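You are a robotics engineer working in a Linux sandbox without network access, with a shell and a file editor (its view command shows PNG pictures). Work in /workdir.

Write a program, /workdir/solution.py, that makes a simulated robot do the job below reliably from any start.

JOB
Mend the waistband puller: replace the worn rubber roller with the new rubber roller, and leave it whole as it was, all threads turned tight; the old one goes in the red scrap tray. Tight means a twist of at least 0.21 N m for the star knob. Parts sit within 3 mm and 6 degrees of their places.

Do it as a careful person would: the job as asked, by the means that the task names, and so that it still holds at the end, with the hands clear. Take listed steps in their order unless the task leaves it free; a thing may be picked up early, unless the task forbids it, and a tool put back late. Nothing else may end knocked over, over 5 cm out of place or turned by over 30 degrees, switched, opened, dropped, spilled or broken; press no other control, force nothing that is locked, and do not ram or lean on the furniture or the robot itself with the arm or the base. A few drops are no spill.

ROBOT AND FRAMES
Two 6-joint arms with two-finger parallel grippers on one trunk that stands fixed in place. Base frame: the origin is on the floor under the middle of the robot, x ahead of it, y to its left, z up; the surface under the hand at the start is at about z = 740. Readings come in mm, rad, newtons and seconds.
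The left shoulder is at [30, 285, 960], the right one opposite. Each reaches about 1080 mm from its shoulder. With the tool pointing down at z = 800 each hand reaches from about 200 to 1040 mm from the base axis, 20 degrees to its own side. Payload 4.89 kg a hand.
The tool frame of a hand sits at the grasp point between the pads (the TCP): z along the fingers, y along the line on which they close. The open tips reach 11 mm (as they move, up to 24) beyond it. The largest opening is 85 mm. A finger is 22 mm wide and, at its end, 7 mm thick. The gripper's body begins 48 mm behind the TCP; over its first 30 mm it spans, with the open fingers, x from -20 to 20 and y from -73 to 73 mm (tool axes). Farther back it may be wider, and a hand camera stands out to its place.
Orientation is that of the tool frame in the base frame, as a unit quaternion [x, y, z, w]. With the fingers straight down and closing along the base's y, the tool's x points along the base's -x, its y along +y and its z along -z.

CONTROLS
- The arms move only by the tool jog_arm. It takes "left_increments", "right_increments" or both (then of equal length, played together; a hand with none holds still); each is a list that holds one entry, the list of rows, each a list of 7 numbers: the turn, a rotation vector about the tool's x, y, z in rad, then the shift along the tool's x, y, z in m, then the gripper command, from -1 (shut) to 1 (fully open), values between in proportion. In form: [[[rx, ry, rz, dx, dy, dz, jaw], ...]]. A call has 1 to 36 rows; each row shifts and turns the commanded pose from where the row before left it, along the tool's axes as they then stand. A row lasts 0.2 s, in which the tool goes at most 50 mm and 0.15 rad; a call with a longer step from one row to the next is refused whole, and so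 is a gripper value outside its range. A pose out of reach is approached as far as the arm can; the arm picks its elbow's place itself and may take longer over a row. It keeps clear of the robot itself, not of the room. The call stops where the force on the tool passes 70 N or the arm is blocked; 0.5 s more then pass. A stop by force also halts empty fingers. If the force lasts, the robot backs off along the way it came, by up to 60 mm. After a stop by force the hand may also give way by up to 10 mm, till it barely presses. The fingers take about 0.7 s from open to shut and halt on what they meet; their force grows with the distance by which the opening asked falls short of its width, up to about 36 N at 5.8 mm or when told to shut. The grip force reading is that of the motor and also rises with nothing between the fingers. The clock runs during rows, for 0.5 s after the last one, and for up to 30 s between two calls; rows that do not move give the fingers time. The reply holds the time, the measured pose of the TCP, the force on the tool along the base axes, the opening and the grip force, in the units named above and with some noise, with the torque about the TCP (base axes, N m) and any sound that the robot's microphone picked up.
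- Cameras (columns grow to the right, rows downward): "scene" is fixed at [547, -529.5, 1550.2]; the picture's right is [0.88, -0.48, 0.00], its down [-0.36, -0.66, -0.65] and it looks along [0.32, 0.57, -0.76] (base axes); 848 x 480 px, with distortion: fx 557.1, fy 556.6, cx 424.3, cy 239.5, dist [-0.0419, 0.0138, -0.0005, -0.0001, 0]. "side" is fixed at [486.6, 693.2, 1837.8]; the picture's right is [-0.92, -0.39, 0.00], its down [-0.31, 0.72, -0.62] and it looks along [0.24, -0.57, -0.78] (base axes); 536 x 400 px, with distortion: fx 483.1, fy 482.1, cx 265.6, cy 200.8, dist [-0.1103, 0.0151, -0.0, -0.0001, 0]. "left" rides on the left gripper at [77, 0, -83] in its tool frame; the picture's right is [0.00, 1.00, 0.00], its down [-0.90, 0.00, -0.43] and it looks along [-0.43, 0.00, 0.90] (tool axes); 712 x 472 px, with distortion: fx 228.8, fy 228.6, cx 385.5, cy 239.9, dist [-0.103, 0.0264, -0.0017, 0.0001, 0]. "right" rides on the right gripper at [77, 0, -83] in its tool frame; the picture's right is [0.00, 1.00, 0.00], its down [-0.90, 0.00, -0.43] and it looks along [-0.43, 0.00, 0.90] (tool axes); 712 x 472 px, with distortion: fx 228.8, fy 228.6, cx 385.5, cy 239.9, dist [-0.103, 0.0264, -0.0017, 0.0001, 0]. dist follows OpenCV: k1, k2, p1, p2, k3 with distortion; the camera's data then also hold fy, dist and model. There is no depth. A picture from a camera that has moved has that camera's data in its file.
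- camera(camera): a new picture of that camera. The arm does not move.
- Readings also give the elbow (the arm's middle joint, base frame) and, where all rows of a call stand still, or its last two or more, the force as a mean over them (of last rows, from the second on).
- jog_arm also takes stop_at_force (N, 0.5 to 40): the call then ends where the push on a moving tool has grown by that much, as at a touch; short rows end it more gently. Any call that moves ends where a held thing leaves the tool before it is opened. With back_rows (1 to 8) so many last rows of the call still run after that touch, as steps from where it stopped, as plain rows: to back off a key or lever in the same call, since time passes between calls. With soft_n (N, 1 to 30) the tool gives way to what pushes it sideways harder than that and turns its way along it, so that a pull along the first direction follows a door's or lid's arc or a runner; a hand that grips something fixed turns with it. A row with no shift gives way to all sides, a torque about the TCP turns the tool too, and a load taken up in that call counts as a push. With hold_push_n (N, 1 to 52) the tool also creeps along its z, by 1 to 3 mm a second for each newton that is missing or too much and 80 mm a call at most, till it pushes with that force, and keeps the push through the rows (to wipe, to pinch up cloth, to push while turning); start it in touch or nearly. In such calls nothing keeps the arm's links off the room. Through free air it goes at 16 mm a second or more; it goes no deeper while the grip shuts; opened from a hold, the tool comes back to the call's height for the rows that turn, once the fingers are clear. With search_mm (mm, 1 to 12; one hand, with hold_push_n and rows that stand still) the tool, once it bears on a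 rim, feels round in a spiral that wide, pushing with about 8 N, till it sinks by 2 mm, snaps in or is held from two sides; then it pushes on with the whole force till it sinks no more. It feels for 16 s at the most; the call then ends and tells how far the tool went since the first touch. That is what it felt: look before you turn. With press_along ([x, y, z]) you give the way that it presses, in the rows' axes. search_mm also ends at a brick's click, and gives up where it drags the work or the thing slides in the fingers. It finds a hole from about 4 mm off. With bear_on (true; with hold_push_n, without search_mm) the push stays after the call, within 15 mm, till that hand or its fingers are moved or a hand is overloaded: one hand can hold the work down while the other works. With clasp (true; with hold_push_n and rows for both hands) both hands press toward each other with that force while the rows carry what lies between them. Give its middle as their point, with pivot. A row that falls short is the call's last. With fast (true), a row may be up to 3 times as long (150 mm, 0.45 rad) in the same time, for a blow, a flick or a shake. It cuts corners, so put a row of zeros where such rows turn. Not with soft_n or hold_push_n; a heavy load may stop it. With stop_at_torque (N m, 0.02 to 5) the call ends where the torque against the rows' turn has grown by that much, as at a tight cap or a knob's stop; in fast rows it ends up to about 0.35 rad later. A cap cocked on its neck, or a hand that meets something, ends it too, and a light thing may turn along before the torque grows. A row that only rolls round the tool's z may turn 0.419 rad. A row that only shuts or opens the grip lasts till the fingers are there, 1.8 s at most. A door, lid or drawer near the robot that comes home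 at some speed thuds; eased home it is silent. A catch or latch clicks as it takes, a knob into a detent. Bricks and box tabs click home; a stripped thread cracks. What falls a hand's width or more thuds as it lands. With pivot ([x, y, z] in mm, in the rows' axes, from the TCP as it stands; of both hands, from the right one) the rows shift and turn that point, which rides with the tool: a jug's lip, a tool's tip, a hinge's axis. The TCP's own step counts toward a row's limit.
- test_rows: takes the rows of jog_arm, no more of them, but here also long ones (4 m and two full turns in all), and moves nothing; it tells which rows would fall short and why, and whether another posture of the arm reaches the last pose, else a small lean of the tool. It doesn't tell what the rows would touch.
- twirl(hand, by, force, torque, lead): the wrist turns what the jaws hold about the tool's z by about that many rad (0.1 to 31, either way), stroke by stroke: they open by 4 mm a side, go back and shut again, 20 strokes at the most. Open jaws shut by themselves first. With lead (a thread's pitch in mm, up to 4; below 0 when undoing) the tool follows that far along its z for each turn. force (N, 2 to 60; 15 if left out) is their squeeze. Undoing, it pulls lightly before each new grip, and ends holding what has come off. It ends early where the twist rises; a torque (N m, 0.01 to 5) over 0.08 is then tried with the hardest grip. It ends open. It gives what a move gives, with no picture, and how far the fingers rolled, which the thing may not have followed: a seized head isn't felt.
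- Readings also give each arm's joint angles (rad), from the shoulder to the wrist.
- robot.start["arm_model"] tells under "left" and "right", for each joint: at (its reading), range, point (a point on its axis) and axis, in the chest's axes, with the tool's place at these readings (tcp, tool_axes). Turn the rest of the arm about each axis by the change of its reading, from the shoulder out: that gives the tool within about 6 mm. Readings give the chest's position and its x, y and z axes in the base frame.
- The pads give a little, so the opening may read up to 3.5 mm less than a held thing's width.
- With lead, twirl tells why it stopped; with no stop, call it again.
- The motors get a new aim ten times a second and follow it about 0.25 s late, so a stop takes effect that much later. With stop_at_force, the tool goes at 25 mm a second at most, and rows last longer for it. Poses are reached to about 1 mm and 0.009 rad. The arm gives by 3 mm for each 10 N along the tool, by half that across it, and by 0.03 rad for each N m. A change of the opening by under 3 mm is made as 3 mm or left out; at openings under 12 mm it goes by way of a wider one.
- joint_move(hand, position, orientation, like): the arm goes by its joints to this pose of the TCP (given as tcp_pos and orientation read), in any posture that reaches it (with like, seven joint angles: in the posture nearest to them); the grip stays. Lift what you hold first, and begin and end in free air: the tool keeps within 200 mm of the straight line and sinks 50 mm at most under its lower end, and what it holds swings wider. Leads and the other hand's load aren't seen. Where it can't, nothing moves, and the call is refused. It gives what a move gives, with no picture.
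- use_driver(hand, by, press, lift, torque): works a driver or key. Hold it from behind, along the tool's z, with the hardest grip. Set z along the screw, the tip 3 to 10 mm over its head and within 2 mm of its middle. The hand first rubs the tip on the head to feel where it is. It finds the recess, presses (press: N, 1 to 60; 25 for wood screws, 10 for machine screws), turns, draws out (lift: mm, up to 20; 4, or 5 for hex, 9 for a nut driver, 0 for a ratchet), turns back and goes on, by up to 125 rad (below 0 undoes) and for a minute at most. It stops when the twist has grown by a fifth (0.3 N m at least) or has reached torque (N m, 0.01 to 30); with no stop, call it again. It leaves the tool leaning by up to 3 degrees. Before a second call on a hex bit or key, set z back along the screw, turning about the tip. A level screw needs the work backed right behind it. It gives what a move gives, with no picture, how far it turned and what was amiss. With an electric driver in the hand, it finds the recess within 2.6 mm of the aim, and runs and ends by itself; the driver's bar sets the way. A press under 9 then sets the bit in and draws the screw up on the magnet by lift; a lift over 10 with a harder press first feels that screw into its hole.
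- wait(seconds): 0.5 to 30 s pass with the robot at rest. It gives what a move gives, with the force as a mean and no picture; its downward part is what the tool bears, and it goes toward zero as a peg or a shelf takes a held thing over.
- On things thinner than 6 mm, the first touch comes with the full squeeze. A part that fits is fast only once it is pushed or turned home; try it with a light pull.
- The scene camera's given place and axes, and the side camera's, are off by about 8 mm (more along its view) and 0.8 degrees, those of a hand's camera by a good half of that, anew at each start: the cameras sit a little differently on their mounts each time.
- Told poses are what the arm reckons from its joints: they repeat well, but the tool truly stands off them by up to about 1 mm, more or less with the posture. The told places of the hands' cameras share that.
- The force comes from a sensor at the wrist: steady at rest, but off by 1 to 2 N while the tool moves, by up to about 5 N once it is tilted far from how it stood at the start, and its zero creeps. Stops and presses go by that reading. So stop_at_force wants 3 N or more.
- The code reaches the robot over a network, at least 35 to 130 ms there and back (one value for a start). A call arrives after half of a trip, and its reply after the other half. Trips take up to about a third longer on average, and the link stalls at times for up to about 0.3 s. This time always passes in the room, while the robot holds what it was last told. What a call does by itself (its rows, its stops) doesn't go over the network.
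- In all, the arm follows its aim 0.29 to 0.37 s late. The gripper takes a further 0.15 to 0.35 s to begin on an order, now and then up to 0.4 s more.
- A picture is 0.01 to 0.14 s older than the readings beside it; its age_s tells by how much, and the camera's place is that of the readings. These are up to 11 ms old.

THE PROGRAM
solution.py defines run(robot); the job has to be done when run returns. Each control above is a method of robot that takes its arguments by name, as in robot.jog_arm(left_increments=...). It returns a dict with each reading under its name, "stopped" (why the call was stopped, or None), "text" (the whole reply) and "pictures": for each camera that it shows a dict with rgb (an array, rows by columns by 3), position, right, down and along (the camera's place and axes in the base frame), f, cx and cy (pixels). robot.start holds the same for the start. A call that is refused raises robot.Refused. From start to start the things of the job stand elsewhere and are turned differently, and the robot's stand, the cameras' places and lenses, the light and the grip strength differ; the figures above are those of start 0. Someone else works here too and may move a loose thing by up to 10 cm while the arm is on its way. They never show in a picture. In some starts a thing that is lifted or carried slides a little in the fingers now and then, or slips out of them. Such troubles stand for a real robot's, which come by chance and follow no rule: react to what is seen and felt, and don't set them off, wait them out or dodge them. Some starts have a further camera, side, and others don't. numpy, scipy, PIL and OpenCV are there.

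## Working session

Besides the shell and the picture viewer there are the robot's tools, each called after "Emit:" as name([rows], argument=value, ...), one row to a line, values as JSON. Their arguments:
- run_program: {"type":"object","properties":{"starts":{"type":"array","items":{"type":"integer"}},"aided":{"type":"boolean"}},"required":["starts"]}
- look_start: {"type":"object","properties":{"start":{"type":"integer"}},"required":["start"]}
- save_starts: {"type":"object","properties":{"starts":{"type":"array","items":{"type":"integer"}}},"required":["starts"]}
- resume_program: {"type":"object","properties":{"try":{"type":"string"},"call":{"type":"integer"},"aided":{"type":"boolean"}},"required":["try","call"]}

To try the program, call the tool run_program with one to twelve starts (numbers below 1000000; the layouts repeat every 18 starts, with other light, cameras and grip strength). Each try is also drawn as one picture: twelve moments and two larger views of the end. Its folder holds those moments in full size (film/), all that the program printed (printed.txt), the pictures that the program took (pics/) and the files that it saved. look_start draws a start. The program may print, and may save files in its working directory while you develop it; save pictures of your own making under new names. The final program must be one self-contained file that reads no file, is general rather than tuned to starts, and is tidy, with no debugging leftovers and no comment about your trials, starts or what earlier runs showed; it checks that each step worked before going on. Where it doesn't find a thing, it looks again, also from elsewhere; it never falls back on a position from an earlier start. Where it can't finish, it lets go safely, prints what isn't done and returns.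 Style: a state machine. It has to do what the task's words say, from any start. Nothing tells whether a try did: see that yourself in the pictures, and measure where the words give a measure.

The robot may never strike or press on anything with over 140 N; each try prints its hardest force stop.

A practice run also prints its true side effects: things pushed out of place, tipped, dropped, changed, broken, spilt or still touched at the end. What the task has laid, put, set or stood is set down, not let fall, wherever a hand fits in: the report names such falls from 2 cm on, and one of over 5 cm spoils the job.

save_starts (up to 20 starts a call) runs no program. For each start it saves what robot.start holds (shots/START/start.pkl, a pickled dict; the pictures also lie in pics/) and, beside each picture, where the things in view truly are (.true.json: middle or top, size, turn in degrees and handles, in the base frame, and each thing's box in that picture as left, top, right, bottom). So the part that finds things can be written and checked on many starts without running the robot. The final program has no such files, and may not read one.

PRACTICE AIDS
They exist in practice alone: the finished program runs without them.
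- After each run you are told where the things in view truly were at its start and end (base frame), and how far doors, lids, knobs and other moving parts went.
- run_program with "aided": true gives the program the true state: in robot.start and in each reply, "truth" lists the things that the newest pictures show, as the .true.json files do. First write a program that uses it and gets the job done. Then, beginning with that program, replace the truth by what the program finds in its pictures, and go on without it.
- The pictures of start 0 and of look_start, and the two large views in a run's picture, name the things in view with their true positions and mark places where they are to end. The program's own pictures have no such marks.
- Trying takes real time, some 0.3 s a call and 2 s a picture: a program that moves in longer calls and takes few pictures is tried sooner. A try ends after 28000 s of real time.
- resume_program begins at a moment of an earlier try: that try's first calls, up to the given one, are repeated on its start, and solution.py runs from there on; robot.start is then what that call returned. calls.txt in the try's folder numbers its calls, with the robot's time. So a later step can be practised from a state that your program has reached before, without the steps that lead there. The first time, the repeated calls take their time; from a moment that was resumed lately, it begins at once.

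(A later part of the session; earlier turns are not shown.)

```bash
cd /workdir && cat src/60_job.py; cat dev/hook.py
```

```text
# ------------------------------------------------------------------------------- the state machine

class Job:
    """Each state is a method that does one step and returns the next state."""
    MOST_STEPS, MOST_TROUBLES = 450, 20

    def __init__(self, robot):
        self.robot, self.bench = robot, Bench()
        self.arms = [Arm(robot, "left"), Arm(robot, "right")]
        self.far_views = []                       # from the survey
        self.part = self.goal = self.grip = None  # the move in hand
        self.hold = None                          # the part's place in the tool frame
        self.put_pose = None                      # the hand's pose when the part is at its goal
        self.doubted = None                       # where a part was not made out from above
        self.troubles = self.misses = 0
        self.inspected = False

    def work(self):
        state, steps = self.survey, 0
        while state:
            steps += 1
            if steps > self.MOST_STEPS or self.troubles > self.MOST_TROUBLES:
                state = self.give_up
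            try:
                state = state()
            except (Trouble, self.robot.Refused) as trouble:
                print(f"{state.__name__}: {trouble}")
                self.troubles += 1
                state = None if state == self.give_up else self.recover

    # ---- getting about

    @property
    def travel_height(self):
        return self.bench.table + TRAVEL_HEIGHT

    def is_clear(self, arm, poses, margin):
        """Whether the hand, and what it holds, can go straight from each pose to the next."""
        points = hand_points(round(arm.opening))
        if self.hold and arm is self.arm:
            points = np.vstack([points, self.hold.points(self.part.kind.corners)])
        columns = self.bench.obstacles()
        poses = [arm.unwound(pose) for pose in poses]
        for start, end in zip(poses, poses[1:]):
            count = int(np.linalg.norm(end.pos - start.pos) / 15 + abs(end.yaw - start.yaw) / 0.15) + 2
            for pose in (start.toward(end, share) for share in np.linspace(0, 1, count)):
                if arm.posture(pose)[1] < 0 or clearance(pose.place.points(points), columns) < margin:
                    return False
        return True

    def travel(self, arm, pose):
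        """Brings a hand to a pose over the table, with the other arm out of the way."""
        for other in self.arms:
            if other is not arm and apart(other.aim.pos, other.home.pos) > 5:
                self.travel_alone(other, other.home)
        self.travel_alone(arm, pose)

    def travel_alone(self, arm, pose):
        """Goes straight, or else draws back first so as to get round the card."""
        start = arm.pose
        routes = [[pose]] + [[start.shifted((-back, 0, 0)), pose.shifted((-back, 0, 0)), pose]
                             for back in (50, 100, 180)]
        clear = (route for margin in (20, 8, 2) for route in routes
                 if not self.bench.puller or self.is_clear(arm, [start] + route, margin))
        for step in next(clear, routes[-1]):
            arm.go(step)

    def lookouts(self):
        """Arms and poses from which the hands' cameras take in the whole table."""
        return [(arm, Pose(np.array([x, y * arm.sign, self.bench.table + z]), yaw * arm.sign, tilt))
                for x, y, z, yaw, tilt in ((560, 170, 290, 0, 0.5), (600, 60, 330, 0, 0.3), (620, 330, 280, -0.5, 0.3),
                                           (680, 330, 280, 0.7, 0.2), (560, 170, 280, 0, 0))
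                for arm in self.arms]

    def poses_round(self, arm, point):
        """Poses from which a hand's camera sees that point from four sides; other ones after each trouble."""
        swing, change = heading(point - arm.shoulder), 0.35 * ((self.troubles + 1) % 3 - 1)
        for side, height in ((0, 175), (-1.45, 190), (1.45, 190), (2.7 * arm.sign, 210)):
            yaw = swing + side + (change if abs(side) < 2 else 0.0)
            for back in range(50, 260, 10):
                pose = Pose(point - about_z(swing)[:, 0] * back + about_z(yaw)[:, 0] * 40, yaw)
                pose = pose.at_height(self.bench.table + height)
                if arm.spare(pose) > 15 and self.is_clear(arm, [pose, pose], 30):
                    yield pose
                    break

    def stops_round(self, place):
        """Arms and poses to look at that place from, the nearer arm first."""
        arms = sorted(self.arms, key=lambda arm: apart(arm.shoulder, place.pos))
        return [(arm, pose) for arm in arms for pose in self.poses_round(arm, place.pos)]

    def look_from(self, arm, pose):
        self.travel(arm, pose)
        self.arm = arm
        arm.set_opening(85)
        return arm.look()

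    # ---- finding things

    def survey(self):
        """Finds the puller and the card from afar."""
        bench, views = self.bench, []
        for arm, pose in self.lookouts():
            arm.go(pose)
            views.append(arm.look())
            if len(views) % 2:
                continue
            match, plate = best(find(view, PLATE, bench.table + POST_TOP, view.free()) for view in views)
            if match > 0.5:
                bench.set_puller(Place.level((*plate.pos[:2], bench.table), plate.yaw))
                hidden = bench.solids(bench.others()) + bench.frame()
                match, card = best(find_card(view, bench.table, view.free(hidden)) for view in views)
                bench.card = card if match > 0.4 else None
            if bench.card:
                break
            for other in self.arms:
                other.go(other.home)
        if not bench.puller:
            print("survey: the puller is nowhere to be seen")
            return self.give_up
        self.far_views = views
        return self.gauge

    def gauge(self):
        """Looks at the puller from all sides with each hand, to place it and to learn how the cameras sit."""
        bench, views = self.bench, list(self.far_views)
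        for arm in sorted(self.arms, key=lambda arm: -apart(arm.shoulder, bench.puller.pos)):
            views += [self.look_from(arm, pose) for pose in self.poses_round(arm, bench.puller.pos)]
        self.calibrate(views)
        self.feel_table()
        self.calibrate(views)
        bench.orient_puller(views)
        if bench.card:
            bench.refit_card(views)
        bench.overviews = self.far_views
        for thing in (bench.tray, bench.new):
            bench.spot(thing, views)
        return self.choose

    def calibrate(self, views):
        bench = self.bench
        for arm in sorted(self.arms, key=lambda arm: arm is self.arm):
            guess = Place.level((*bench.puller.pos[:2], bench.table), bench.puller.yaw)
            puller = calibrate([view for view in views if view.arm is arm], guess)
            if not puller:
                raise Trouble(f"the views of the {arm.side} hand do not agree on the puller")
            bench.set_puller(puller)

    def feel_table(self):
        """Learns the table's height by a light touch on the bearing plate."""
        bench, arm = self.bench, self.arm
        poses = [Pose(bench.puller.points((along, 0, TRAVEL_HEIGHT)), bench.puller.yaw + side)
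                 for along in (-44, 44) for side in (-np.pi / 2, np.pi / 2)]
        pose = max(poses, key=lambda pose: min(arm.spare(pose), 20) - abs(arm.posture(pose)[2]))
        self.travel(arm, pose)
        arm.set_opening(0)
        touched = arm.feel(bench.table + PLATE_TOP + tip_reach(0) - 15, force=4, speed=12)
        table = arm.height - tip_reach(0) - PLATE_TOP
        arm.go(pose)
        if not touched or abs(table - bench.table) > 15:
            raise Trouble("the bearing plate is not where it was seen")
        bench.table = table

    def search(self):
        """Looks for what is lost: round where it was last, round the puller, and over the whole table."""
        bench = self.bench
        thing = next(thing for thing in bench.things if thing.where == "lost")
        stops = [stop for place in (thing.place, bench.puller) if place for stop in self.stops_round(place)]
        for arm, pose in stops[:4] + self.lookouts()[:2] + stops[4:] + self.lookouts()[2:]:
            if bench.spot(thing, [self.look_from(arm, pose)]):
                return self.choose
        print(f"search: the {thing.name} is nowhere to be seen")
        return self.give_up

    # ---- deciding

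    def choose(self):
        """Picks the next move from how things stand."""
        bench = self.bench
        if any(thing.where == "lost" for thing in bench.things):
            return self.search
        if bench.worn.where == "seat":
            from_the_top = (*bench.knobs, bench.plate, bench.gear, bench.worn)
            self.part = next(part for part in from_the_top if part.where == "seat")
            self.goal = "tray" if self.part is bench.worn else "table"
        elif bench.worn.where != "tray":
            self.part, self.goal = bench.worn, "tray"
        else:
            self.part, self.goal = next(iter(bench.unfitted()), None), "seat"
        self.misses = 0
        return self.plan if self.part else self.finish if self.inspected else self.inspect

    def plan(self):
        """Picks a grip. If none serves for the whole move, the part goes to a better place on the table first."""
        planner = Planner(self.bench, self.arms, self.part)
        self.grip = planner.grip_for(self.goal, self.arm)
        if not self.grip and self.goal != "table":
            self.goal = "table"
            self.grip = planner.grip_for(self.goal, self.arm)
        if not self.grip:
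            print(f"plan: there is no way to move the {self.part.name}")
            return self.give_up
        return self.approach

    # ---- moving a part

    def approach(self):
        """Brings the hand over the part and looks whether it is still there, unless a search has just shown so."""
        bench, part = self.bench, self.part
        expected, doubted, self.doubted = part.place, self.doubted, None
        view = self.look_from(self.grip.arm, self.grip.pose(part).at_height(self.travel_height))
        found_again = doubted and apart(doubted.pos, expected.pos) < 4
        if not bench.confirm(part, view, part.where, expected) and not found_again:
            part.where, self.doubted = "lost", expected
            bench.spot(part, [view])
            return self.choose
        twist = wrap(part.place.yaw - expected.yaw, np.pi) if part.kind is PLATE or part.place.is_lying else 0.0
        if bench.notice(view, part) or apart(part.place.pos, expected.pos) > 4 or abs(twist) > 0.08:
            return self.choose
        self.grip = replace(self.grip, yaw=self.grip.yaw + twist)
        return self.take

    def take(self):
        """Comes down round the part and shuts the fingers."""
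        arm, part = self.arm, self.part
        pose, seated = self.grip.pose(part), part.where == "seat"
        part.where = "lost"
        arm.set_opening(self.grip.opening)
        arm.go(pose.at_height(self.travel_height - 5))
        if arm.feel(pose.pos[2]):
            if arm.height > pose.pos[2] + 3:
                raise Trouble(f"something is in the way of the fingers at the {part.name}")
            arm.feel(arm.height + 1)
        arm.set_opening(0)
        if not self.holds():
            raise Trouble(f"the fingers missed the {part.name}")
        part.where = "hand"
        self.settle_hold()
        if seated and not part.gauge:
            for same in (part, self.bench.new) if part is self.bench.worn else (part,):
                same.seat, same.gauge = Place.level((*part.place.pos[:2], part.seat.pos[2]), part.place.yaw), arm
        if seated and part.kind is KNOB:
            return self.screw if self.goal == "seat" else self.unscrew
        return self.lift

    def holds(self):
        return self.arm.read("grip_force") > 10 and abs(self.arm.opening - self.part.kind.width) < 6

    def settle_hold(self):
        """Looks how a part sits that was just gripped; the pads have drawn it into their middle and square to them."""
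        part, place = self.part, self.part.place
        if part.kind is PLATE or place.is_lying:
            place = Place(place.pos, about_z(wrap(self.arm.aim.yaw - place.yaw, np.pi)) @ place.axes)
        hold = self.arm.place.local(place)
        self.hold = right_way_up(part.kind, Place(hold.pos * (1, 0, 1), hold.axes))
        view = self.arm.look()
        sharp, hold = fit_hold(view, part.kind, self.hold, SETTLED)
        if sharp > 0.5:
            self.hold = hold
        part.place = view.tool.then(self.hold)

    def track_hold(self, view):
        """Looks whether the part has slid between the pads. Tells whether it could be made out."""
        kind = self.part.kind
        _, sharp = view.shows(kind, view.tool.then(self.hold), view.free(margin=3))
        for spread in (SUNK, ASKEW):
            if sharp < 0.8:
                sharper, hold = fit_hold(view, kind, self.hold, spread, sinks=range(-6, 25, 2))
                if sharper > max(sharp + 0.2, 0.55):
                    sharp, self.hold = sharper, hold
        self.part.place = view.tool.then(self.hold)
        return sharp > 0.35

    def unscrew(self):
        """Runs the knob off its stud; lifting it then shows whether it is free."""
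        arm, rolled = self.arm, 0.0
        for _ in range(8):
            more, why = arm.twirl(by=-31, force=30, lead=-THREAD_PITCH)
            rolled += more
            if "come off" in why or rolled > 2 * np.pi * (THREAD_TURNS + 3):
                break
        arm.set_opening(0)
        return self.lift

    def lift(self):
        """Draws the part straight up, off its pin or off the table."""
        if not self.holds():
            raise Trouble(f"the {self.part.name} is not between the fingers")
        if self.arm.feel(self.travel_height, force=15 if self.part.kind is KNOB else 40):
            raise Trouble(f"the {self.part.name} does not come free")
        return self.carry

    def carry(self):
        """Brings the part over its goal, and works out the hand's pose there from how it then sits in the fingers."""
        bench, arm, part, looked = self.bench, self.arm, self.part, False
        for _ in range(6):
            if not self.holds():
                raise Trouble(f"the {part.name} has slipped out")
            _, self.put_pose = Planner(bench, self.arms, part).put(arm, self.hold, self.grip.opening, self.goal)
            if not self.put_pose:
                self.goal = "table"
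            elif looked and arm.pose.is_over(self.put_pose):
                return self.insert if self.goal == "seat" else self.set_down
            else:
                self.travel(arm, self.put_pose.at_height(self.travel_height))
                looked = self.holds()
                if looked:
                    self.look_ahead()
        raise Trouble(f"there is no place to put the {part.name}")

    def look_ahead(self):
        """Checks the hold and the goal. If either is in doubt, the part goes on the table for now."""
        bench, tray, view = self.bench, self.bench.tray, self.arm.look()
        if not self.track_hold(view) and self.goal == "seat":
            self.goal = "table"
        if self.goal == "tray" and not (bench.confirm(tray, view, "table", tray.place) or bench.spot(tray, [view])):
            tray.where, self.goal = "lost", "table"
        bench.notice(view, tray if self.goal == "tray" else None)

    def set_down(self):
        """Lowers the part until the table or the tray takes its weight."""
        arm, pose = self.arm, self.put_pose
        arm.go(pose.at_height(self.travel_height - 5))
        touched = arm.feel(pose.pos[2] - 10, force=4)
        if not self.holds():
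            raise Trouble(f"the {self.part.name} has slipped out")
        if arm.height > pose.pos[2] + 4:
            self.track_hold(arm.look())
            foot = self.part.place.points(self.part.kind.corners)[:, 2].min()
            if foot > self.bench.table + TRAY_FLOOR + 4:
                self.bench.blocked.append(self.part.place.pos)
                raise Trouble(f"something is in the way under the {self.part.name}")
        if not touched:
            raise Trouble(f"there is nothing under the {self.part.name}")
        return self.release

    def insert(self):
        """Lowers the part onto its pin. Where it lands on the pin's top, it feels round for the way in."""
        arm, part = self.arm, self.part
        goal = self.put_pose.place.then(self.hold)
        arm.go(self.put_pose.shifted(UP * (part.pin_top + 10 - goal.pos[2] + part.kind.height / 2)), speed=50)
        for push in (10, 14, 25, None):
            arm.feel(self.put_pose.pos[2] - 3, force=6)
            if not self.holds():
                raise Trouble(f"the {part.name} has slipped out")
            self.track_hold(arm.look())
            if apart(part.place.pos, goal.pos) < 5 and abs(part.place.pos[2] - goal.pos[2]) < 2.2:
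                return self.screw if part.kind is KNOB else self.release
            if push:
                arm.find_hole(push, 4)
        raise Trouble(f"the {part.name} did not go home on its pin")

    def screw(self):
        """Runs the knob down until it is tight."""
        for _ in range(6):
            _, why = self.arm.twirl(by=31, force=30, lead=THREAD_PITCH, torque=TIGHTEN_TO)
            if "rose to the torque" in why:
                return self.test_tight
        raise Trouble(f"the {self.part.name} does not draw tight")

    def test_tight(self):
        """Tries the knob once more: it has to bear the twist without turning, and to be down on the plate."""
        rolled, why = self.arm.twirl(by=31, force=30, lead=THREAD_PITCH, torque=TIGHTEN_TO)
        if rolled > 0.5 or "rose to the torque" not in why:
            return self.screw
        self.track_hold(self.arm.look())
        if self.part.place.pos[2] > self.part.seat.pos[2] + 3.5:
            print(f"test_tight: the {self.part.name} has jammed on its way down")
            self.troubles += 1
            return self.unscrew
        return self.release

    def release(self):
        arm, part = self.arm, self.part
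        part.where, part.place, self.hold = "lost", arm.place.then(self.hold), None
        arm.set_opening(self.grip.opening)
        arm.take_aim()
        if arm.feel(self.travel_height, force=10):
            raise Trouble("the hand is caught on something")
        return self.verify

    def verify(self):
        """Looks whether the part stands where it was put."""
        bench, part = self.bench, self.part
        self.arm.set_opening(85)
        view = self.arm.look()
        expected = part.seat if self.goal == "seat" else bench.resting(part, self.goal)
        if not bench.confirm(part, view, self.goal, expected):
            bench.spot(part, [view])
        part.fitted = self.goal == part.where == "seat"
        return self.choose

    # ---- when something is amiss, and at the end

    def recover(self):
        """Frees the hand. A part that it still holds is tried once more, then put on the table, and at last let go."""
        for arm in self.arms:
            arm.take_aim()
        if not self.bench.overviews:
            return self.gauge if self.far_views else self.survey
        if self.hold:
            self.misses += 1
            if self.misses < 4 and self.holds() and not self.arm.feel(self.travel_height, force=15):
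                self.goal = self.goal if self.misses < 2 else "table"
                return self.carry
        self.let_go()
        return self.choose

    def let_go(self):
        """Sets what the hand holds down on whatever is under it, and lifts the hand clear."""
        arm, part = self.arm, self.part
        if self.hold:
            if self.holds():
                arm.feel(self.bench.table, force=4)
            part.where, part.place, self.hold = "lost", arm.place.then(self.hold), None
        if self.grip and arm.opening < self.grip.opening:
            arm.set_opening(self.grip.opening)
        if arm.height < self.travel_height - 1:
            arm.feel(self.travel_height, force=15)

    def inspect(self):
        """A last look at the scrap tray, which has been out of sight for a while."""
        bench = self.bench
        view = self.look_from(*(self.stops_round(bench.tray.place) + self.lookouts())[0])
        for thing in (bench.tray, bench.worn):
            if not bench.confirm(thing, view, thing.where, thing.place):
                thing.where = "lost"
        self.inspected = True
        return self.choose

    def finish(self):
        for arm in self.arms:
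            self.travel_alone(arm, arm.home)
        print("Done: the new roller is in, both knobs are tight, and the worn roller is in the scrap tray.")

    def give_up(self):
        """Says what is left, lets go safely and draws the arms back."""
        left = [f"fit the {part.name}" for part in self.bench.unfitted()]
        if self.bench.worn.where != "tray":
            left.insert(0, "put the worn roller in the scrap tray")
        print("Not done:", ", ".join(left) or "the last check")
        self.let_go()
        for arm in self.arms:
            self.travel_alone(arm, arm.home)


def run(robot):
    Job(robot).work()


# ---- practice only
import pickle, traceback, time, functools, os
_LOG = dict(log=[]); _LINES = []; _CTX = dict(state="", job=None, truth=None)
def say(*a): _LINES.append(" ".join(str(x) for x in a))
np.set_printoptions(precision=1, suppress=True, linewidth=200)
_NAMES = {"worn roller": "worn rubber roller", "new roller": "new rubber roller", "nylon gear": "nylon gear", "bearing plate": "bearing plate", "first star knob": "star knob", "second star knob": "star knob", "scrap tray": "red scrap tray"}
def _plain(p): return None if p is None else (p.pos, p.axes)
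class _Proxy:
    def __init__(s, r): s.r = r; s.start = r.start; s.Refused = r.Refused; s.n = 0; s.t = 0
    def __getattr__(s, name):
        def call(**kw):
            s.n += 1
            if s.t > 2700 or len(_LOG["log"]) > 190: raise RuntimeError("practice cap")
            r = getattr(s.r, name)(**kw); job = _CTX["job"]
            if name == "camera":
                c = kw["camera"]; p = r["pictures"][c]; arm = [a for a in job.arms if a.side == c][0]; _CTX["truth"] = r.get("truth")
                b = job.bench
                _LOG["log"].append(dict(cam=c, tag=_CTX["state"], call=s.n, truth=r.get("truth") or [], opening=arm.opening, mount=arm.mount.copy(), white=arm.white,
                    part=job.part.name if job.part else None, hold=_plain(job.hold), goal=job.goal, table=b.table, puller=_plain(b.puller), card=_plain(b.card),
                    things={t.name: (t.where, _plain(t.place), _plain(t.seat)) for t in b.things},
                    pic={k: v for k, v in p.items() if k != "rgb"}, png=cv2.imencode(".png", p["rgb"][..., ::-1])[1]))
                say("     #%d picture %d" % (s.n, len(_LOG["log"]) - 1))
            else:
                s.t = r["t"]
                h = kw.get("hand") or ("left" if "left_increments" in kw else "right")
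                opts = {k: v for k, v in kw.items() if not k.endswith("increments") and k not in ("hand", "press_along")}
                extra = [x for x in r["text"].split("\n") if not x.startswith(("left_", "right_", "t:", "chest")) and "joints allow" not in x]
                if opts or extra:
                    say("     #%d" % s.n, name, h[0], opts, r[h + "_tcp_pos"], "F", r[h + "_force"], "Tz", r[h + "_ft_torque"][2], "open", r[h + "_opening"], " | ".join(extra).replace("the force on the tool changed by as much as was asked; the commanded pose now lies on the row's line, as far along as the tool got", "touch")[:330])
            return r
        return call
def _wrap(name):
    f = getattr(Job, name)
    @functools.wraps(f)
    def g(self):
        _CTX["state"] = name; t0 = time.process_time()
        say("%s t=%.0f #%d %s -> %s" % (name.upper(), self.robot.t, self.robot.n, self.part.name if self.part else "", self.goal))
        try: return f(self)
        except Trouble as e: say("  TROUBLE", e); raise
        finally:
            p = self.part
            if name == "plan" and self.grip: say("     grip %s yaw %.0f tilt %.2f open %.0f goal %s cpu %.1f" % (self.grip.arm.side, np.degrees(wrap(self.grip.yaw)), self.grip.tilt, self.grip.opening, self.goal, time.process_time() - t0))
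            if name == "gauge": say("     table %.1f" % self.bench.table, "puller", self.bench.puller.pos, "%.2f" % np.degrees(self.bench.puller.yaw), "card", self.bench.card and (self.bench.card.pos, round(np.degrees(self.bench.card.yaw))), [(t.name, t.where, t.place and t.place.pos) for t in (self.bench.new, self.bench.tray)])
            if name in ("approach", "take", "carry", "insert", "verify", "search") and p and p.place:
                T = [t for t in _CTX["truth"] or [] if t["name"] == _NAMES[p.name] and "centre" in t]
                T = min(T, key=lambda t: apart(t["centre"], p.place.pos)) if T else None
                say("     est", p.where, p.place.pos, "yaw %.1f lean %.1f" % (np.degrees(p.place.yaw), np.degrees(p.place.lean)), "hold", self.hold and self.hold.pos, "true", T and (T["centre"], T["yaw"], T["tilt"]))
    setattr(Job, name, g)
for _n in _STATES: _wrap(_n)
def _spy(name):
    f = globals()[name]
    def g(*a, **k):
        r = f(*a, **k); _CTX.setdefault("m", []).append(r[0]); return r
    globals()[name] = g
_confirm = Bench.confirm
def _c(self, thing, view, where, place):
    _CTX["m"] = []; r = _confirm(self, thing, view, where, place)
    say("     confirm", thing.name, where, r, "match %.2f" % max(_CTX["m"])); return r
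Bench.confirm = _c; _spy("refine")
_spot = Bench.spot
def _s(self, thing, views):
    _CTX["m"] = []; r = _spot(self, thing, views)
    say("     spot", thing.name, r, thing.where, r and (thing.place.pos, "lean %.0f" % np.degrees(thing.place.lean)), "match %.2f" % max(_CTX["m"] + [0])); return r
Bench.spot = _s
def run(robot):
    r = _Proxy(robot); job = _CTX["job"] = Job(r)
    _LOG["start"] = {k: v for k, v in robot.start.items() if k != "pictures"}
    _LOG["start"]["pictures"] = {c: {k: v for k, v in p.items() if k != "rgb"} for c, p in robot.start["pictures"].items()}
    try: job.work()
    except Exception: traceback.print_exc(); say(traceback.format_exc())
    finally:
        open("trace.txt", "w").write("\n".join(_LINES) + "\n")
        L = _LOG["log"]
        for k in range(0, len(L), 50): pickle.dump(dict(start=_LOG["start"], log=L[k:k + 50]), open("log%d.pkl" % (k // 50), "wb"))

def _hold_spy(name):
    f = getattr(Job, name)
    def g(self, *a):
        old = self.hold; t0 = time.process_time(); r = f(self, *a); view = _CTX["view"]
        T = [t for t in _CTX["truth"] or [] if t["name"] == _NAMES[self.part.name] and "centre" in t]
        T = min(T, key=lambda t: apart(t["centre"], view.tool.pos)) if T else None
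        say("     hold", "kept" if self.hold is old else "NEW", self.hold.pos, "lean %.1f" % np.degrees(view.tool.then(self.hold).lean), "sharp %.2f" % view.shows(self.part.kind, view.tool.then(self.hold), view.free(margin=3))[1],
            "true", T and (view.tool.local(Place(np.array(T["centre"]), np.eye(3))).pos, T["tilt"]), "cpu %.1f" % (time.process_time() - t0))
        return r
    setattr(Job, name, g)
_hold_spy("settle_hold"); _hold_spy("track_hold")
_look = Arm.look
def _l(self):
    _CTX["view"] = v = _look(self); return v
Arm.look = _l
```

Emit:
run_program(starts=[1,6,7,8,12,13,14,17], aided=true)

```text
start 1: the program ran to its end; ended at 1370 s after 260 calls; force stops 0; side effects: none; picture: runs/016_start1/film.png
truly, at the start (base frame, mm): new rubber roller middle [919.0, -241.0, 758.0], turned -71.0 degrees; nylon gear middle [870.0, -123.0, 806.0], turned -90.0 degrees; bearing plate middle [870.0, -100.0, 818.0], turned -90.0 degrees; star knob middle [870.0, -23.0, 832.0], turned -90.0 degrees; star knob middle [870.0, -177.0, 832.0], turned -90.0 degrees; worn rubber roller middle [870.0, -123.0, 782.0], turned -90.0 degrees; red scrap tray top [844.0, 148.0, 744.0], turned -112.0 degrees
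truly, at the end (base frame, mm): new rubber roller middle [870.0, -123.0, 782.0], turned 39.0 degrees; nylon gear middle [870.0, -124.0, 806.0], turned -90.0 degrees; bearing plate middle [871.0, -100.0, 818.0], turned -90.0 degrees; star knob middle [870.0, -23.0, 832.0], turned -99.0 degrees; star knob middle [870.0, -177.0, 832.0], turned -140.0 degrees; worn rubber roller middle [844.0, 149.0, 762.0], turned -150.0 degrees; red scrap tray top [844.0, 148.0, 744.0], turned -112.0 degrees
Done: the new roller is in, both knobs are tight, and the worn roller is in the scrap tray.

start 6: the program ran to its end; ended at 1357 s after 238 calls; force stops 0; side effects: none; picture: runs/016_start6/film.png
truly, at the start (base frame, mm): new rubber roller middle [822.0, -66.0, 758.0], turned -177.0 degrees; nylon gear middle [820.0, 127.0, 806.0], turned -90.0 degrees; bearing plate middle [820.0, 150.0, 818.0], turned -90.0 degrees; star knob middle [820.0, 227.0, 832.0], turned -90.0 degrees; star knob middle [820.0, 73.0, 832.0], turned -90.0 degrees; worn rubber roller middle [820.0, 127.0, 782.0], turned -90.0 degrees; red scrap tray top [856.0, 419.0, 744.0], turned -106.0 degrees; red scrap tray middle [856.0, 419.0, 755.0], turned -106.0 degrees
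truly, at the end (base frame, mm): new rubber roller middle [820.0, 126.0, 782.0], turned 123.0 degrees; nylon gear middle [821.0, 127.0, 806.0], turned -90.0 degrees; bearing plate middle [821.0, 150.0, 818.0], turned -90.0 degrees; star knob middle [820.0, 227.0, 832.0], turned -87.0 degrees; star knob middle [820.0, 73.0, 832.0], turned -111.0 degrees; worn rubber roller middle [856.0, 419.0, 762.0], turned 0.0 degrees; red scrap tray top [856.0, 419.0, 744.0], turned -106.0 degrees
Done: the new roller is in, both knobs are tight, and the worn roller is in the scrap tray.

start 7: the program ran to its end; ended at 1438 s after 267 calls; force stops 0; side effects: none; picture: runs/016_start7/film.png
truly, at the start (base frame, mm): new rubber roller middle [766.0, -241.0, 758.0], turned 70.0 degrees; nylon gear middle [870.0, -23.0, 806.0], turned -90.0 degrees; bearing plate middle [870.0, 0.0, 818.0], turned -90.0 degrees; star knob middle [870.0, 77.0, 832.0], turned -90.0 degrees; star knob middle [870.0, -77.0, 832.0], turned -90.0 degrees; worn rubber roller middle [870.0, -23.0, 782.0], turned -90.0 degrees; red scrap tray top [819.0, 234.0, 744.0], turned -61.0 degrees; red scrap tray middle [819.0, 234.0, 755.0], turned -61.0 degrees
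truly, at the end (base frame, mm): new rubber roller middle [870.0, -24.0, 782.0], turned 160.0 degrees; nylon gear middle [871.0, -24.0, 806.0], turned -91.0 degrees; bearing plate middle [871.0, 0.0, 818.0], turned -90.0 degrees; star knob middle [870.0, 77.0, 832.0], turned -91.0 degrees; star knob middle [870.0, -77.0, 832.0], turned -78.0 degrees; worn rubber roller middle [819.0, 235.0, 762.0], turned 0.0 degrees; red scrap tray top [819.0, 234.0, 744.0], turned -61.0 degrees
Done: the new roller is in, both knobs are tight, and the worn roller is in the scrap tray.

start 8: the program ran to its end; ended at 1373 s after 250 calls; force stops 0; side effects: none; picture: runs/016_start8/film.png
truly, at the start (base frame, mm): new rubber roller middle [899.0, -174.0, 758.0], turned -97.0 degrees; nylon gear middle [820.0, -173.0, 806.0], turned -90.0 degrees; bearing plate middle [820.0, -150.0, 818.0], turned -90.0 degrees; star knob middle [820.0, -73.0, 832.0], turned -90.0 degrees; star knob middle [820.0, -227.0, 832.0], turned -90.0 degrees; worn rubber roller middle [820.0, -173.0, 782.0], turned -90.0 degrees; red scrap tray top [923.0, 132.0, 744.0], turned -128.0 degrees; red scrap tray middle [923.0, 132.0, 755.0], turned -128.0 degrees
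truly, at the end (base frame, mm): new rubber roller middle [820.0, -173.0, 782.0], turned -8.0 degrees; nylon gear middle [820.0, -173.0, 806.0], turned -90.0 degrees; bearing plate middle [821.0, -149.0, 818.0], turned -90.0 degrees; star knob middle [820.0, -73.0, 832.0], turned -113.0 degrees; star knob middle [820.0, -227.0, 832.0], turned -125.0 degrees; worn rubber roller middle [923.0, 131.0, 762.0], turned 0.0 degrees; red scrap tray top [923.0, 132.0, 744.0], turned -128.0 degrees
Done: the new roller is in, both knobs are tight, and the worn roller is in the scrap tray.

start 12: the program ran to its end; ended at 1443 s after 273 calls; force stops 0; side effects: none; picture: runs/016_start12/film.png
truly, at the start (base frame, mm): new rubber roller middle [726.0, -16.0, 758.0], turned -63.0 degrees; nylon gear middle [820.0, -73.0, 806.0], turned -90.0 degrees; bearing plate middle [820.0, -50.0, 818.0], turned -90.0 degrees; star knob middle [820.0, 27.0, 832.0], turned -90.0 degrees; star knob middle [820.0, -127.0, 832.0], turned -90.0 degrees; worn rubber roller middle [820.0, -73.0, 782.0], turned -90.0 degrees; red scrap tray top [969.0, 125.0, 744.0], turned -58.0 degrees
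truly, at the end (base frame, mm): new rubber roller middle [820.0, -73.0, 782.0], turned -124.0 degrees; nylon gear middle [820.0, -74.0, 806.0], turned -90.0 degrees; bearing plate middle [821.0, -50.0, 818.0], turned -90.0 degrees; star knob middle [820.0, 27.0, 832.0], turned -86.0 degrees; star knob middle [820.0, -127.0, 832.0], turned -142.0 degrees; worn rubber roller middle [958.0, 144.0, 762.0], turned -30.0 degrees; red scrap tray top [969.0, 125.0, 744.0], turned -58.0 degrees
lift: the right arm stopped on its way (stopped in row 18 (right hand): the held thing left the tool; the commanded pose is now the measured one)
Done: the new roller is in, both knobs are tight, and the worn roller is in the scrap tray.

start 13: the program ran to its end; ended at 1396 s after 246 calls; force stops 0; side effects: none; picture: runs/016_start13/film.png
truly, at the start (base frame, mm): new rubber roller middle [711.0, -286.0, 758.0], turned 159.0 degrees; nylon gear middle [870.0, -123.0, 806.0], turned -90.0 degrees; bearing plate middle [870.0, -100.0, 818.0], turned -90.0 degrees; star knob middle [870.0, -23.0, 832.0], turned -90.0 degrees; star knob middle [870.0, -177.0, 832.0], turned -90.0 degrees; worn rubber roller middle [870.0, -123.0, 782.0], turned -90.0 degrees; red scrap tray top [841.0, 207.0, 744.0], turned -85.0 degrees; red scrap tray middle [841.0, 207.0, 755.0], turned -85.0 degrees
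truly, at the end (base frame, mm): new rubber roller middle [871.0, -123.0, 782.0], turned -111.0 degrees; nylon gear middle [870.0, -123.0, 806.0], turned -90.0 degrees; bearing plate middle [870.0, -99.0, 818.0], turned -90.0 degrees; star knob middle [870.0, -23.0, 832.0], turned -66.0 degrees; star knob middle [870.0, -177.0, 832.0], turned -157.0 degrees; worn rubber roller middle [832.0, 206.0, 762.0], turned -150.0 degrees; red scrap tray top [841.0, 207.0, 744.0], turned -85.0 degrees
Done: the new roller is in, both knobs are tight, and the worn roller is in the scrap tray.

start 14: the program ran to its end; ended at 1368 s after 263 calls; force stops 0; side effects: none; picture: runs/016_start14/film.png
truly, at the start (base frame, mm): new rubber roller middle [982.0, 101.0, 758.0], turned 176.0 degrees; nylon gear middle [870.0, 77.0, 806.0], turned -90.0 degrees; bearing plate middle [870.0, 100.0, 818.0], turned -90.0 degrees; star knob middle [870.0, 177.0, 832.0], turned -90.0 degrees; star knob middle [870.0, 23.0, 832.0], turned -90.0 degrees; worn rubber roller middle [870.0, 77.0, 782.0], turned -90.0 degrees; red scrap tray top [817.0, 262.0, 744.0], turned -137.0 degrees
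truly, at the end (base frame, mm): new rubber roller middle [870.0, 77.0, 782.0], turned 112.0 degrees; nylon gear middle [870.0, 77.0, 806.0], turned -90.0 degrees; bearing plate middle [871.0, 100.0, 818.0], turned -90.0 degrees; star knob middle [870.0, 177.0, 832.0], turned -69.0 degrees; star knob middle [870.0, 23.0, 832.0], turned -123.0 degrees; worn rubber roller middle [816.0, 264.0, 762.0], turned 0.0 degrees; red scrap tray top [817.0, 262.0, 744.0], turned -137.0 degrees; red scrap tray middle [817.0, 262.0, 755.0], turned -137.0 degrees
lift: the left arm stopped on its way (stopped in row 11 (left hand): the held thing left the tool; the commanded pose is now the measured one)
Done: the new roller is in, both knobs are tight, and the worn roller is in the scrap tray.

start 17: the program ran to its end; ended at 1173 s after 275 calls; force stops 0; side effects: none; picture: runs/016_start17/film.png
truly, at the start (base frame, mm): new rubber roller middle [818.0, -172.0, 758.0], turned 141.0 degrees; nylon gear middle [820.0, -23.0, 806.0], turned -90.0 degrees; bearing plate middle [820.0, 0.0, 818.0], turned -90.0 degrees; star knob middle [820.0, 77.0, 832.0], turned -90.0 degrees; star knob middle [820.0, -77.0, 832.0], turned -90.0 degrees; worn rubber roller middle [820.0, -23.0, 782.0], turned -90.0 degrees; red scrap tray top [838.0, 292.0, 744.0], turned -90.0 degrees
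truly, at the end (base frame, mm): new rubber roller middle [818.0, -172.0, 758.0], turned 141.0 degrees; nylon gear middle [640.0, -199.0, 746.0], turned -165.0 degrees; bearing plate middle [660.0, 0.0, 745.0], turned -90.0 degrees; star knob middle [720.0, 139.0, 749.0], turned -75.0 degrees; star knob middle [720.0, -139.0, 749.0], turned -105.0 degrees; worn rubber roller middle [929.0, 59.0, 767.0], turned -110.0 degrees; red scrap tray top [838.0, 292.0, 744.0], turned -90.0 degrees
carry: the left arm stopped on its way (stopped in row 9 (left hand): the held thing left the tool; the commanded pose is now the measured one)
plan: there is no way to move the worn roller
Not done: put the worn roller in the scrap tray, fit the new roller, fit the nylon gear, fit the bearing plate, fit the first star knob, fit the second star knob
```

```bash
cd /workdir && for s in 12 14; do echo "=== $s"; n=$(grep -n TROUBLE runs/016_start$s/trace.txt | head -1 | cut -d: -f1); sed -n "$((n-14)),$((n+40))p" runs/016_start$s/trace.txt | cut -c1-260; done
```

```text
=== 12
CHOOSE t=875 #183 nylon gear -> seat
PLAN t=875 #183 bearing plate -> seat
     grip right yaw 90 tilt 0.00 open 50 goal seat cpu 0.1
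APPROACH t=875 #183 bearing plate -> seat
     #185 picture 40
     confirm bearing plate table True match 0.97
     est table [620.1   0.5 744.5] yaw -90.0 lean 0.0 hold None true ([620.0, 0.0, 745.0], -90.0, 0)
TAKE t=878 #185 bearing plate -> seat
     #188 jog_arm r {'stop_at_force': 5.0} [620.4, 0.8, 763.9] F [0.7, 0.2, -0.6] Tz 0.02 open 50.4 
     #190 picture 41
     hold NEW [ 0.7  0.1 19.9] lean 0.0 sharp 0.75 true (array([ 1.3, -0.7, 19.2]), 0) cpu 0.1
     est hand [620.3   0.6 744.3] yaw -90.1 lean 0.0 hold [ 0.7  0.1 19.9] true ([621.0, 0.0, 745.0], -90.0, 0)
LIFT t=890 #190 bearing plate -> seat
     #191 jog_arm r {'stop_at_force': 40} [620.2, 0.8, 829.9] F [0.4, 0.3, 1.0] Tz 0.03 open 0.0 stopped in row 18 (right hand): the held thing left the tool; the commanded pose is now the measured one
  TROUBLE the right arm stopped on its way (stopped in row 18 (right hand): the held thing left the tool; the commanded pose is now the measured one)
RECOVER t=894 #191 bearing plate -> seat
     #193 jog_arm r {'stop_at_force': 15} [620.0, 0.8, 882.2] F [0.5, 0.3, 0.4] Tz 0.01 open 49.6 
CHOOSE t=900 #193 bearing plate -> seat
SEARCH t=900 #193 bearing plate -> seat
     #196 picture 42
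     spot bearing plate True table (array([621.3,  -0.4, 744.5]), 'lean 0') match 0.96
     est table [621.3  -0.4 744.5] yaw -91.0 lean 0.0 hold None true ([622.0, 0.0, 745.0], -91.0, 0)
CHOOSE t=911 #196 bearing plate -> seat
PLAN t=911 #196 bearing plate -> seat
     grip right yaw 89 tilt 0.00 open 50 goal seat cpu 0.1
APPROACH t=911 #196 bearing plate -> seat
     #200 picture 43
     confirm bearing plate table True match 0.97
     est table [621.7  -0.1 744.5] yaw -91.2 lean 0.0 hold None true ([622.0, 0.0, 745.0], -91.0, 0)
TAKE t=924 #200 bearing plate -> seat
     #203 jog_arm r {'stop_at_force': 5.0} [621.5, -0.7, 764.9] F [0.8, -0.3, 0.3] Tz 0.02 open 50.4 
     #205 picture 44
     hold NEW [-0.2  0.1 20.7] lean 0.0 sharp 0.77 true (array([-0.2, -0.6, 20. ]), 0) cpu 0.1
     est hand [621.3   0.  744.2] yaw -91.2 lean 0.0 hold [-0.2  0.1 20.7] true ([622.0, 0.0, 745.0], -91.0, 0)
LIFT t=936 #205 bearing plate -> seat
     #206 jog_arm r {'stop_at_force': 40} [621.6, -0.7, 881.6] F [0.8, -0.2, -2.1] Tz 0.0 open 31.9 
CARRY t=943 #206 bearing plate -> seat
     #208 picture 45
     hold kept [-0.2  0.1 20.7] lean 0.5 sharp 0.69 true (array([-0.2, -0.1, 19.5]), 0) cpu 0.3
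     est hand [819.8 -49.  860.8] yaw -90.3 lean 0.5 hold [-0.2  0.1 20.7] true ([820.0, -49.0, 862.0], -90.0, 0)
INSERT t=946 #208 bearing plate -> seat
     #210 jog_arm r {'stop_at_force': 6} [820.6, -50.3, 837.7] F [0.7, 0.2, 1.2] Tz 0.06 open 31.9 stopped in row 11 (right hand): touch
     #211 picture 46
     hold kept [-0.2  0.1 20.7] lean 0.0 sharp 0.65 true (array([ 0.1, -0.5, 20. ]), 0) cpu 0.3
     est hand [820.4 -49.6 817.2] yaw -90.2 lean 0.0 hold [-0.2  0.1 20.7] true ([821.0, -50.0, 818.0], -90.0, 0)
RELEASE t=952 #211 bearing plate -> seat
     #213 jog_arm r {'stop_at_force': 10} [820.3, -50.1, 882.0] F [0.0, 0.0, 0.4] Tz 0.0 open 50.4 
VERIFY t=957 #213 bearing plate -> seat
     #215 picture 47
     confirm bearing plate seat True match 0.96
     est seat [820.2 -49.8 817.5] yaw -90.2 lean 0.0 hold None true ([821.0, -50.0, 818.0], -90.0, 0)
CHOOSE t=959 #215 bearing plate -> seat
PLAN t=959 #215 first star knob -> seat
     grip right yaw 30 tilt 0.00 open 49 goal seat cpu 1.1
APPROACH t=959 #215 first star knob -> seat
=== 14
CHOOSE t=727 #129 worn roller -> tray
PLAN t=727 #129 new roller -> seat
     grip left yaw -60 tilt 0.38 open 64 goal seat cpu 0.4
APPROACH t=727 #129 new roller -> seat
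     #134 picture 30
     confirm new roller table True match 0.97
     est table [981.8 101.8 757.7] yaw 1.7 lean 0.0 hold None true ([982.0, 101.0, 758.0], 176.0, 0)
TAKE t=735 #134 new roller -> seat
     #137 jog_arm l {'stop_at_force': 5.0} [977.6, 107.2, 771.6] F [1.4, 1.0, 1.0] Tz -0.08 open 64.0 
     #139 picture 31
     hold NEW [-0.7  0.2 15.9] lean 0.0 sharp 0.99 true (array([-1.5, -0.6, 15.6]), 0) cpu 0.1
     est hand [981.4 102.  757.4] yaw 0.6 lean 0.0 hold [-0.7  0.2 15.9] true ([981.0, 101.0, 758.0], 176.0, 0)
LIFT t=746 #139 new roller -> seat
     #140 jog_arm l {'stop_at_force': 40} [977.8, 107.5, 814.4] F [0.9, 0.7, 1.3] Tz -0.07 open 34.0 stopped in row 11 (left hand): the held thing left the tool; the commanded pose is now the measured one
  TROUBLE the left arm stopped on its way (stopped in row 11 (left hand): the held thing left the tool; the commanded pose is now the measured one)
RECOVER t=749 #140 new roller -> seat
     #142 jog_arm l {'stop_at_force': 15} [977.8, 107.7, 882.2] F [0.7, 0.7, 0.4] Tz -0.04 open 64.4 
CHOOSE t=756 #142 new roller -> seat
SEARCH t=756 #142 new roller -> seat
     #145 picture 32
     spot new roller True table (array([979.1, 101.3, 757.7]), 'lean 0') match 0.99
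     est table [979.1 101.3 757.7] yaw 22.3 lean 0.0 hold None true ([980.0, 101.0, 758.0], 172.0, 0)
CHOOSE t=762 #145 new roller -> seat
PLAN t=762 #145 new roller -> seat
     grip left yaw 150 tilt -0.26 open 64 goal seat cpu 0.4
APPROACH t=762 #145 new roller -> seat
     #151 picture 33
     confirm new roller table True match 1.00
     est table [979.7 100.8 757.7] yaw 23.8 lean 0.0 hold None true ([980.0, 101.0, 758.0], 172.0, 0)
TAKE t=776 #151 new roller -> seat
     #158 jog_arm l {'stop_at_force': 5.0} [976.1, 102.4, 771.2] F [0.9, 0.1, 1.7] Tz 0.0 open 64.4 
     #160 picture 34
     hold NEW [ 0.9  0.2 14.3] lean 0.0 sharp 0.97 true (array([ 0.3, -0.4, 14.1]), 0) cpu 0.1
     est hand [979.2  99.1 758. ] yaw 21.6 lean 0.0 hold [ 0.9  0.2 14.3] true ([979.0, 100.0, 758.0], 172.0, 0)
LIFT t=793 #160 new roller -> seat
     #161 jog_arm l {'stop_at_force': 40} [976.2, 102.5, 881.2] F [0.4, -0.1, -0.6] Tz -0.01 open 45.5 
CARRY t=800 #161 new roller -> seat
     #163 picture 35
     hold kept [ 0.9  0.2 14.3] lean 0.0 sharp 0.96 true (array([ 0.7,  0.2, 14.5]), 0) cpu 0.0
     est hand [870.   77.9 867.2] yaw -38.7 lean 0.0 hold [ 0.9  0.2 14.3] true ([870.0, 78.0, 867.0], 112.0, 0)
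INSERT t=804 #163 new roller -> seat
     #165 jog_arm l {'stop_at_force': 6} [870.5, 81.3, 853.8] F [0.5, -2.3, -0.4] Tz -0.06 open 45.5 stopped in row 6 (left hand): touch
     #166 picture 36
     hold kept [ 0.9  0.2 14.3] lean 0.3 sharp 0.97 true (array([ 0.7,  0.4, 14.7]), 0) cpu 0.0
     #167 jog_arm l {'hold_push_n': 10, 'search_mm': 4} [870.2, 80.3, 795.4] F [1.0, 0.0, 1.2] Tz -0.05 open 45.5 the left tool went since the first touch: [-0.1, -0.8, -58.3] | stopped in row 3 (left hand): it sank and bears again, or is held from two sides; 
     #168 jog_arm l {'stop_at_force': 6} [870.3, 80.3, 795.4] F [1.1, 0.2, 0.3] Tz -0.03 open 45.5 stopped in row 3 (left hand): touch
     #169 picture 37
     hold kept [ 0.9  0.2 14.3] lean 1.4 sharp 0.82 true (array([ 0.4,  0.4, 14.1]), 0) cpu 0.0
     est hand [870.2  76.5 781.9] yaw -38.7 lean 1.4 hold [ 0.9  0.2 14.3] true ([870.0, 77.0, 782.0], 112.0, 0)
RELEASE t=815 #169 new roller -> seat
     #171 jog_arm l {'stop_at_force': 10} [870.5, 80.9, 881.2] F [1.3, 0.6, 0.1] Tz -0.06 open 64.4 
VERIFY t=822 #171 new roller -> seat
     #173 picture 38
     confirm new roller seat True match 1.00
     est seat [870.4  77.  781.7] yaw -85.2 lean 0.0 hold None true ([870.0, 77.0, 782.0], 112.0, 0)
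```

```bash
cd /workdir && n=$(grep -n TROUBLE runs/016_start17/trace.txt | head -1 | cut -d: -f1); sed -n "$((n-20)),$((n+70))p" runs/016_start17/trace.txt | cut -c1-240; wc -l runs/016_start17/trace.txt; tail -30 runs/016_start17/trace.txt | cut -c1-240; grep gauge -A0 -i runs/016_start17/trace.txt; grep "table 7" runs/016_start17/trace.txt
```

```text
VERIFY t=731 #117 nylon gear -> table
     #119 picture 25
     confirm nylon gear table True match 0.98
     est table [ 640.5 -199.8  745.8] yaw -159.8 lean 0.0 hold None true ([640.0, -199.0, 746.0], -165.0, 0)
CHOOSE t=733 #119 nylon gear -> table
PLAN t=733 #119 worn roller -> tray
     grip left yaw -90 tilt 0.00 open 64 goal tray cpu 0.6
APPROACH t=733 #119 worn roller -> tray
     #127 picture 26
     confirm worn roller seat True match 0.96
     est seat [819.6 -24.1 781.8] yaw -88.9 lean 0.0 hold None true ([820.0, -23.0, 782.0], -90.0, 0)
TAKE t=751 #127 worn roller -> tray
     #130 jog_arm l {'stop_at_force': 5.0} [819.4, -23.8, 793.1] F [0.3, 0.8, -1.0] Tz 0.01 open 64.0 
     #132 picture 27
     hold NEW [ 0.6  0.5 11.2] lean 0.3 sharp 0.61 true (array([ 1.4,  0.1, 11.4]), 0) cpu 0.1
     est hand [819.4 -23.8 782.2] yaw -85.8 lean 0.3 hold [ 0.6  0.5 11.2] true ([819.0, -23.0, 782.0], -90.0, 0)
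LIFT t=762 #132 worn roller -> tray
     #133 jog_arm l {'stop_at_force': 40} [819.5, -24.1, 883.3] F [0.2, 0.7, -1.9] Tz -0.02 open 46.0 
CARRY t=768 #133 worn roller -> tray
     #134 jog_arm l {} [827.8, 114.7, 882.3] F [-0.1, 0.3, -0.9] Tz 0.01 open 4.8 stopped in row 9 (left hand): the held thing left the tool; the commanded pose is now the measured one
  TROUBLE the left arm stopped on its way (stopped in row 9 (left hand): the held thing left the tool; the commanded pose is now the measured one)
     est hand [819.4 -23.8 782.2] yaw -85.8 lean 0.3 hold [ 0.6  0.5 11.2] true ([819.0, -23.0, 782.0], -90.0, 0)
RECOVER t=770 #134 worn roller -> tray
CHOOSE t=772 #135 worn roller -> tray
SEARCH t=772 #135 worn roller -> tray
     #138 picture 28
     confirm worn roller seat False match 0.00
     spot worn roller False lost False match 0.00
     #140 picture 29
     confirm worn roller seat False match 0.00
     spot worn roller False lost False match 0.00
     #143 picture 30
     confirm worn roller seat False match 0.00
     spot worn roller False lost False match 0.00
     #145 picture 31
     spot worn roller True table (array([504. , 176.5, 762.8]), 'lean 90') match 0.81
     est table [504.  176.5 762.8] yaw 79.9 lean 90.0 hold None true ([929.0, 59.0, 767.0], -110.0, 148)
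CHOOSE t=796 #145 worn roller -> tray
PLAN t=796 #145 worn roller -> tray
     grip left yaw -100 tilt -0.90 open 64 goal tray cpu 10.9
APPROACH t=796 #145 worn roller -> tray
     #148 picture 32
     confirm worn roller table False match 0.00
     confirm worn roller seat False match 0.00
     spot worn roller False lost False match 0.00
     est lost [504.  176.5 762.8] yaw 79.9 lean 90.0 hold None true ([929.0, 59.0, 767.0], -110.0, 148)
CHOOSE t=819 #148 worn roller -> tray
SEARCH t=819 #148 worn roller -> tray
     #150 picture 33
     confirm worn roller seat False match 0.00
     spot worn roller False lost False match 0.00
     #152 picture 34
     confirm worn roller seat False match 0.00
     spot worn roller False lost False match 0.00
     #155 picture 35
     confirm worn roller seat False match 0.00
     spot worn roller False lost False match 0.00
     #157 picture 36
     confirm worn roller seat False match 0.00
     spot worn roller False lost False match 0.00
     #159 picture 37
     confirm worn roller seat False match 0.00
     spot worn roller False lost False match 0.00
     #162 picture 38
     confirm worn roller seat False match -0.01
     spot worn roller False lost False match 0.00
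     #164 picture 39
     spot worn roller True table (array([382.7, 374. , 762.8]), 'lean 90') match 0.80
     est table [382.7 374.  762.8] yaw 19.0 lean 90.0 hold None true ([929.0, 59.0, 767.0], -110.0, 148)
CHOOSE t=863 #164 worn roller -> tray
PLAN t=863 #164 worn roller -> tray
     grip left yaw 19 tilt -0.90 open 64 goal tray cpu 3.8
APPROACH t=863 #164 worn roller -> tray
     #167 picture 40
     confirm worn roller table False match 0.11
     confirm worn roller seat False match 0.00
     spot worn roller False lost False match 0.00
     est lost [382.7 374.  762.8] yaw 19.0 lean 90.0 hold None true ([929.0, 59.0, 767.0], -110.0, 148)
CHOOSE t=878 #167 worn roller -> tray
SEARCH t=878 #167 worn roller -> tray
     #169 picture 41
     confirm worn roller seat False match 0.00
     spot worn roller False lost False match 0.00
     #171 picture 42
     spot worn roller True table (array([551.6, 239.9, 762.8]), 'lean 90') match 0.78
     est table [551.6 239.9 762.8] yaw 56.0 lean 90.0 hold None true ([929.0, 59.0, 767.0], -110.0, 148)
CHOOSE t=887 #171 worn roller -> tray
PLAN t=887 #171 worn roller -> tray
     grip left yaw 56 tilt -0.90 open 64 goal tray cpu 7.5
APPROACH t=887 #171 worn roller -> tray
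     #173 picture 43
330 runs/016_start17/trace.txt
     #247 picture 67
     confirm worn roller seat False match 0.00
     spot worn roller False lost False match 0.00
     #249 picture 68
     confirm worn roller seat False match 0.00
     spot worn roller False lost False match 0.00
     #251 picture 69
     confirm worn roller seat False match 0.00
     spot worn roller False lost False match 0.00
     #256 picture 70
     confirm worn roller seat False match 0.00
     spot worn roller False lost False match 0.00
     #259 picture 71
     confirm worn roller seat False match 0.00
     spot worn roller False lost False match 0.00
     #262 picture 72
     confirm worn roller seat False match -0.02
     spot worn roller False lost False match 0.00
     #267 picture 73
     confirm worn roller seat False match 0.00
     spot worn roller False lost False match 0.00
     #270 picture 74
     confirm worn roller seat False match 0.00
     spot worn roller False lost False match 0.00
     #273 picture 75
     spot worn roller True table (array([795.8, 385.3, 762.8]), 'lean 90') match 0.81
     est table [795.8 385.3 762.8] yaw 126.9 lean 90.0 hold None true ([929.0, 59.0, 767.0], -110.0, 148)
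CHOOSE t=1168 #273 worn roller -> tray
PLAN t=1168 #273 worn roller -> tray
GIVE_UP t=1168 #273 worn roller -> table
GAUGE t=5 #4  -> None
     table 739.8 puller [819.7  -0.3 739.8] -90.12 card (array([950.7, -90.4, 872.3]), 1) [('new roller', 'table', array([ 817.6, -171.8,  757.8])), ('scrap tray', 'table', array([835.7, 291.6, 754.8]))]
```

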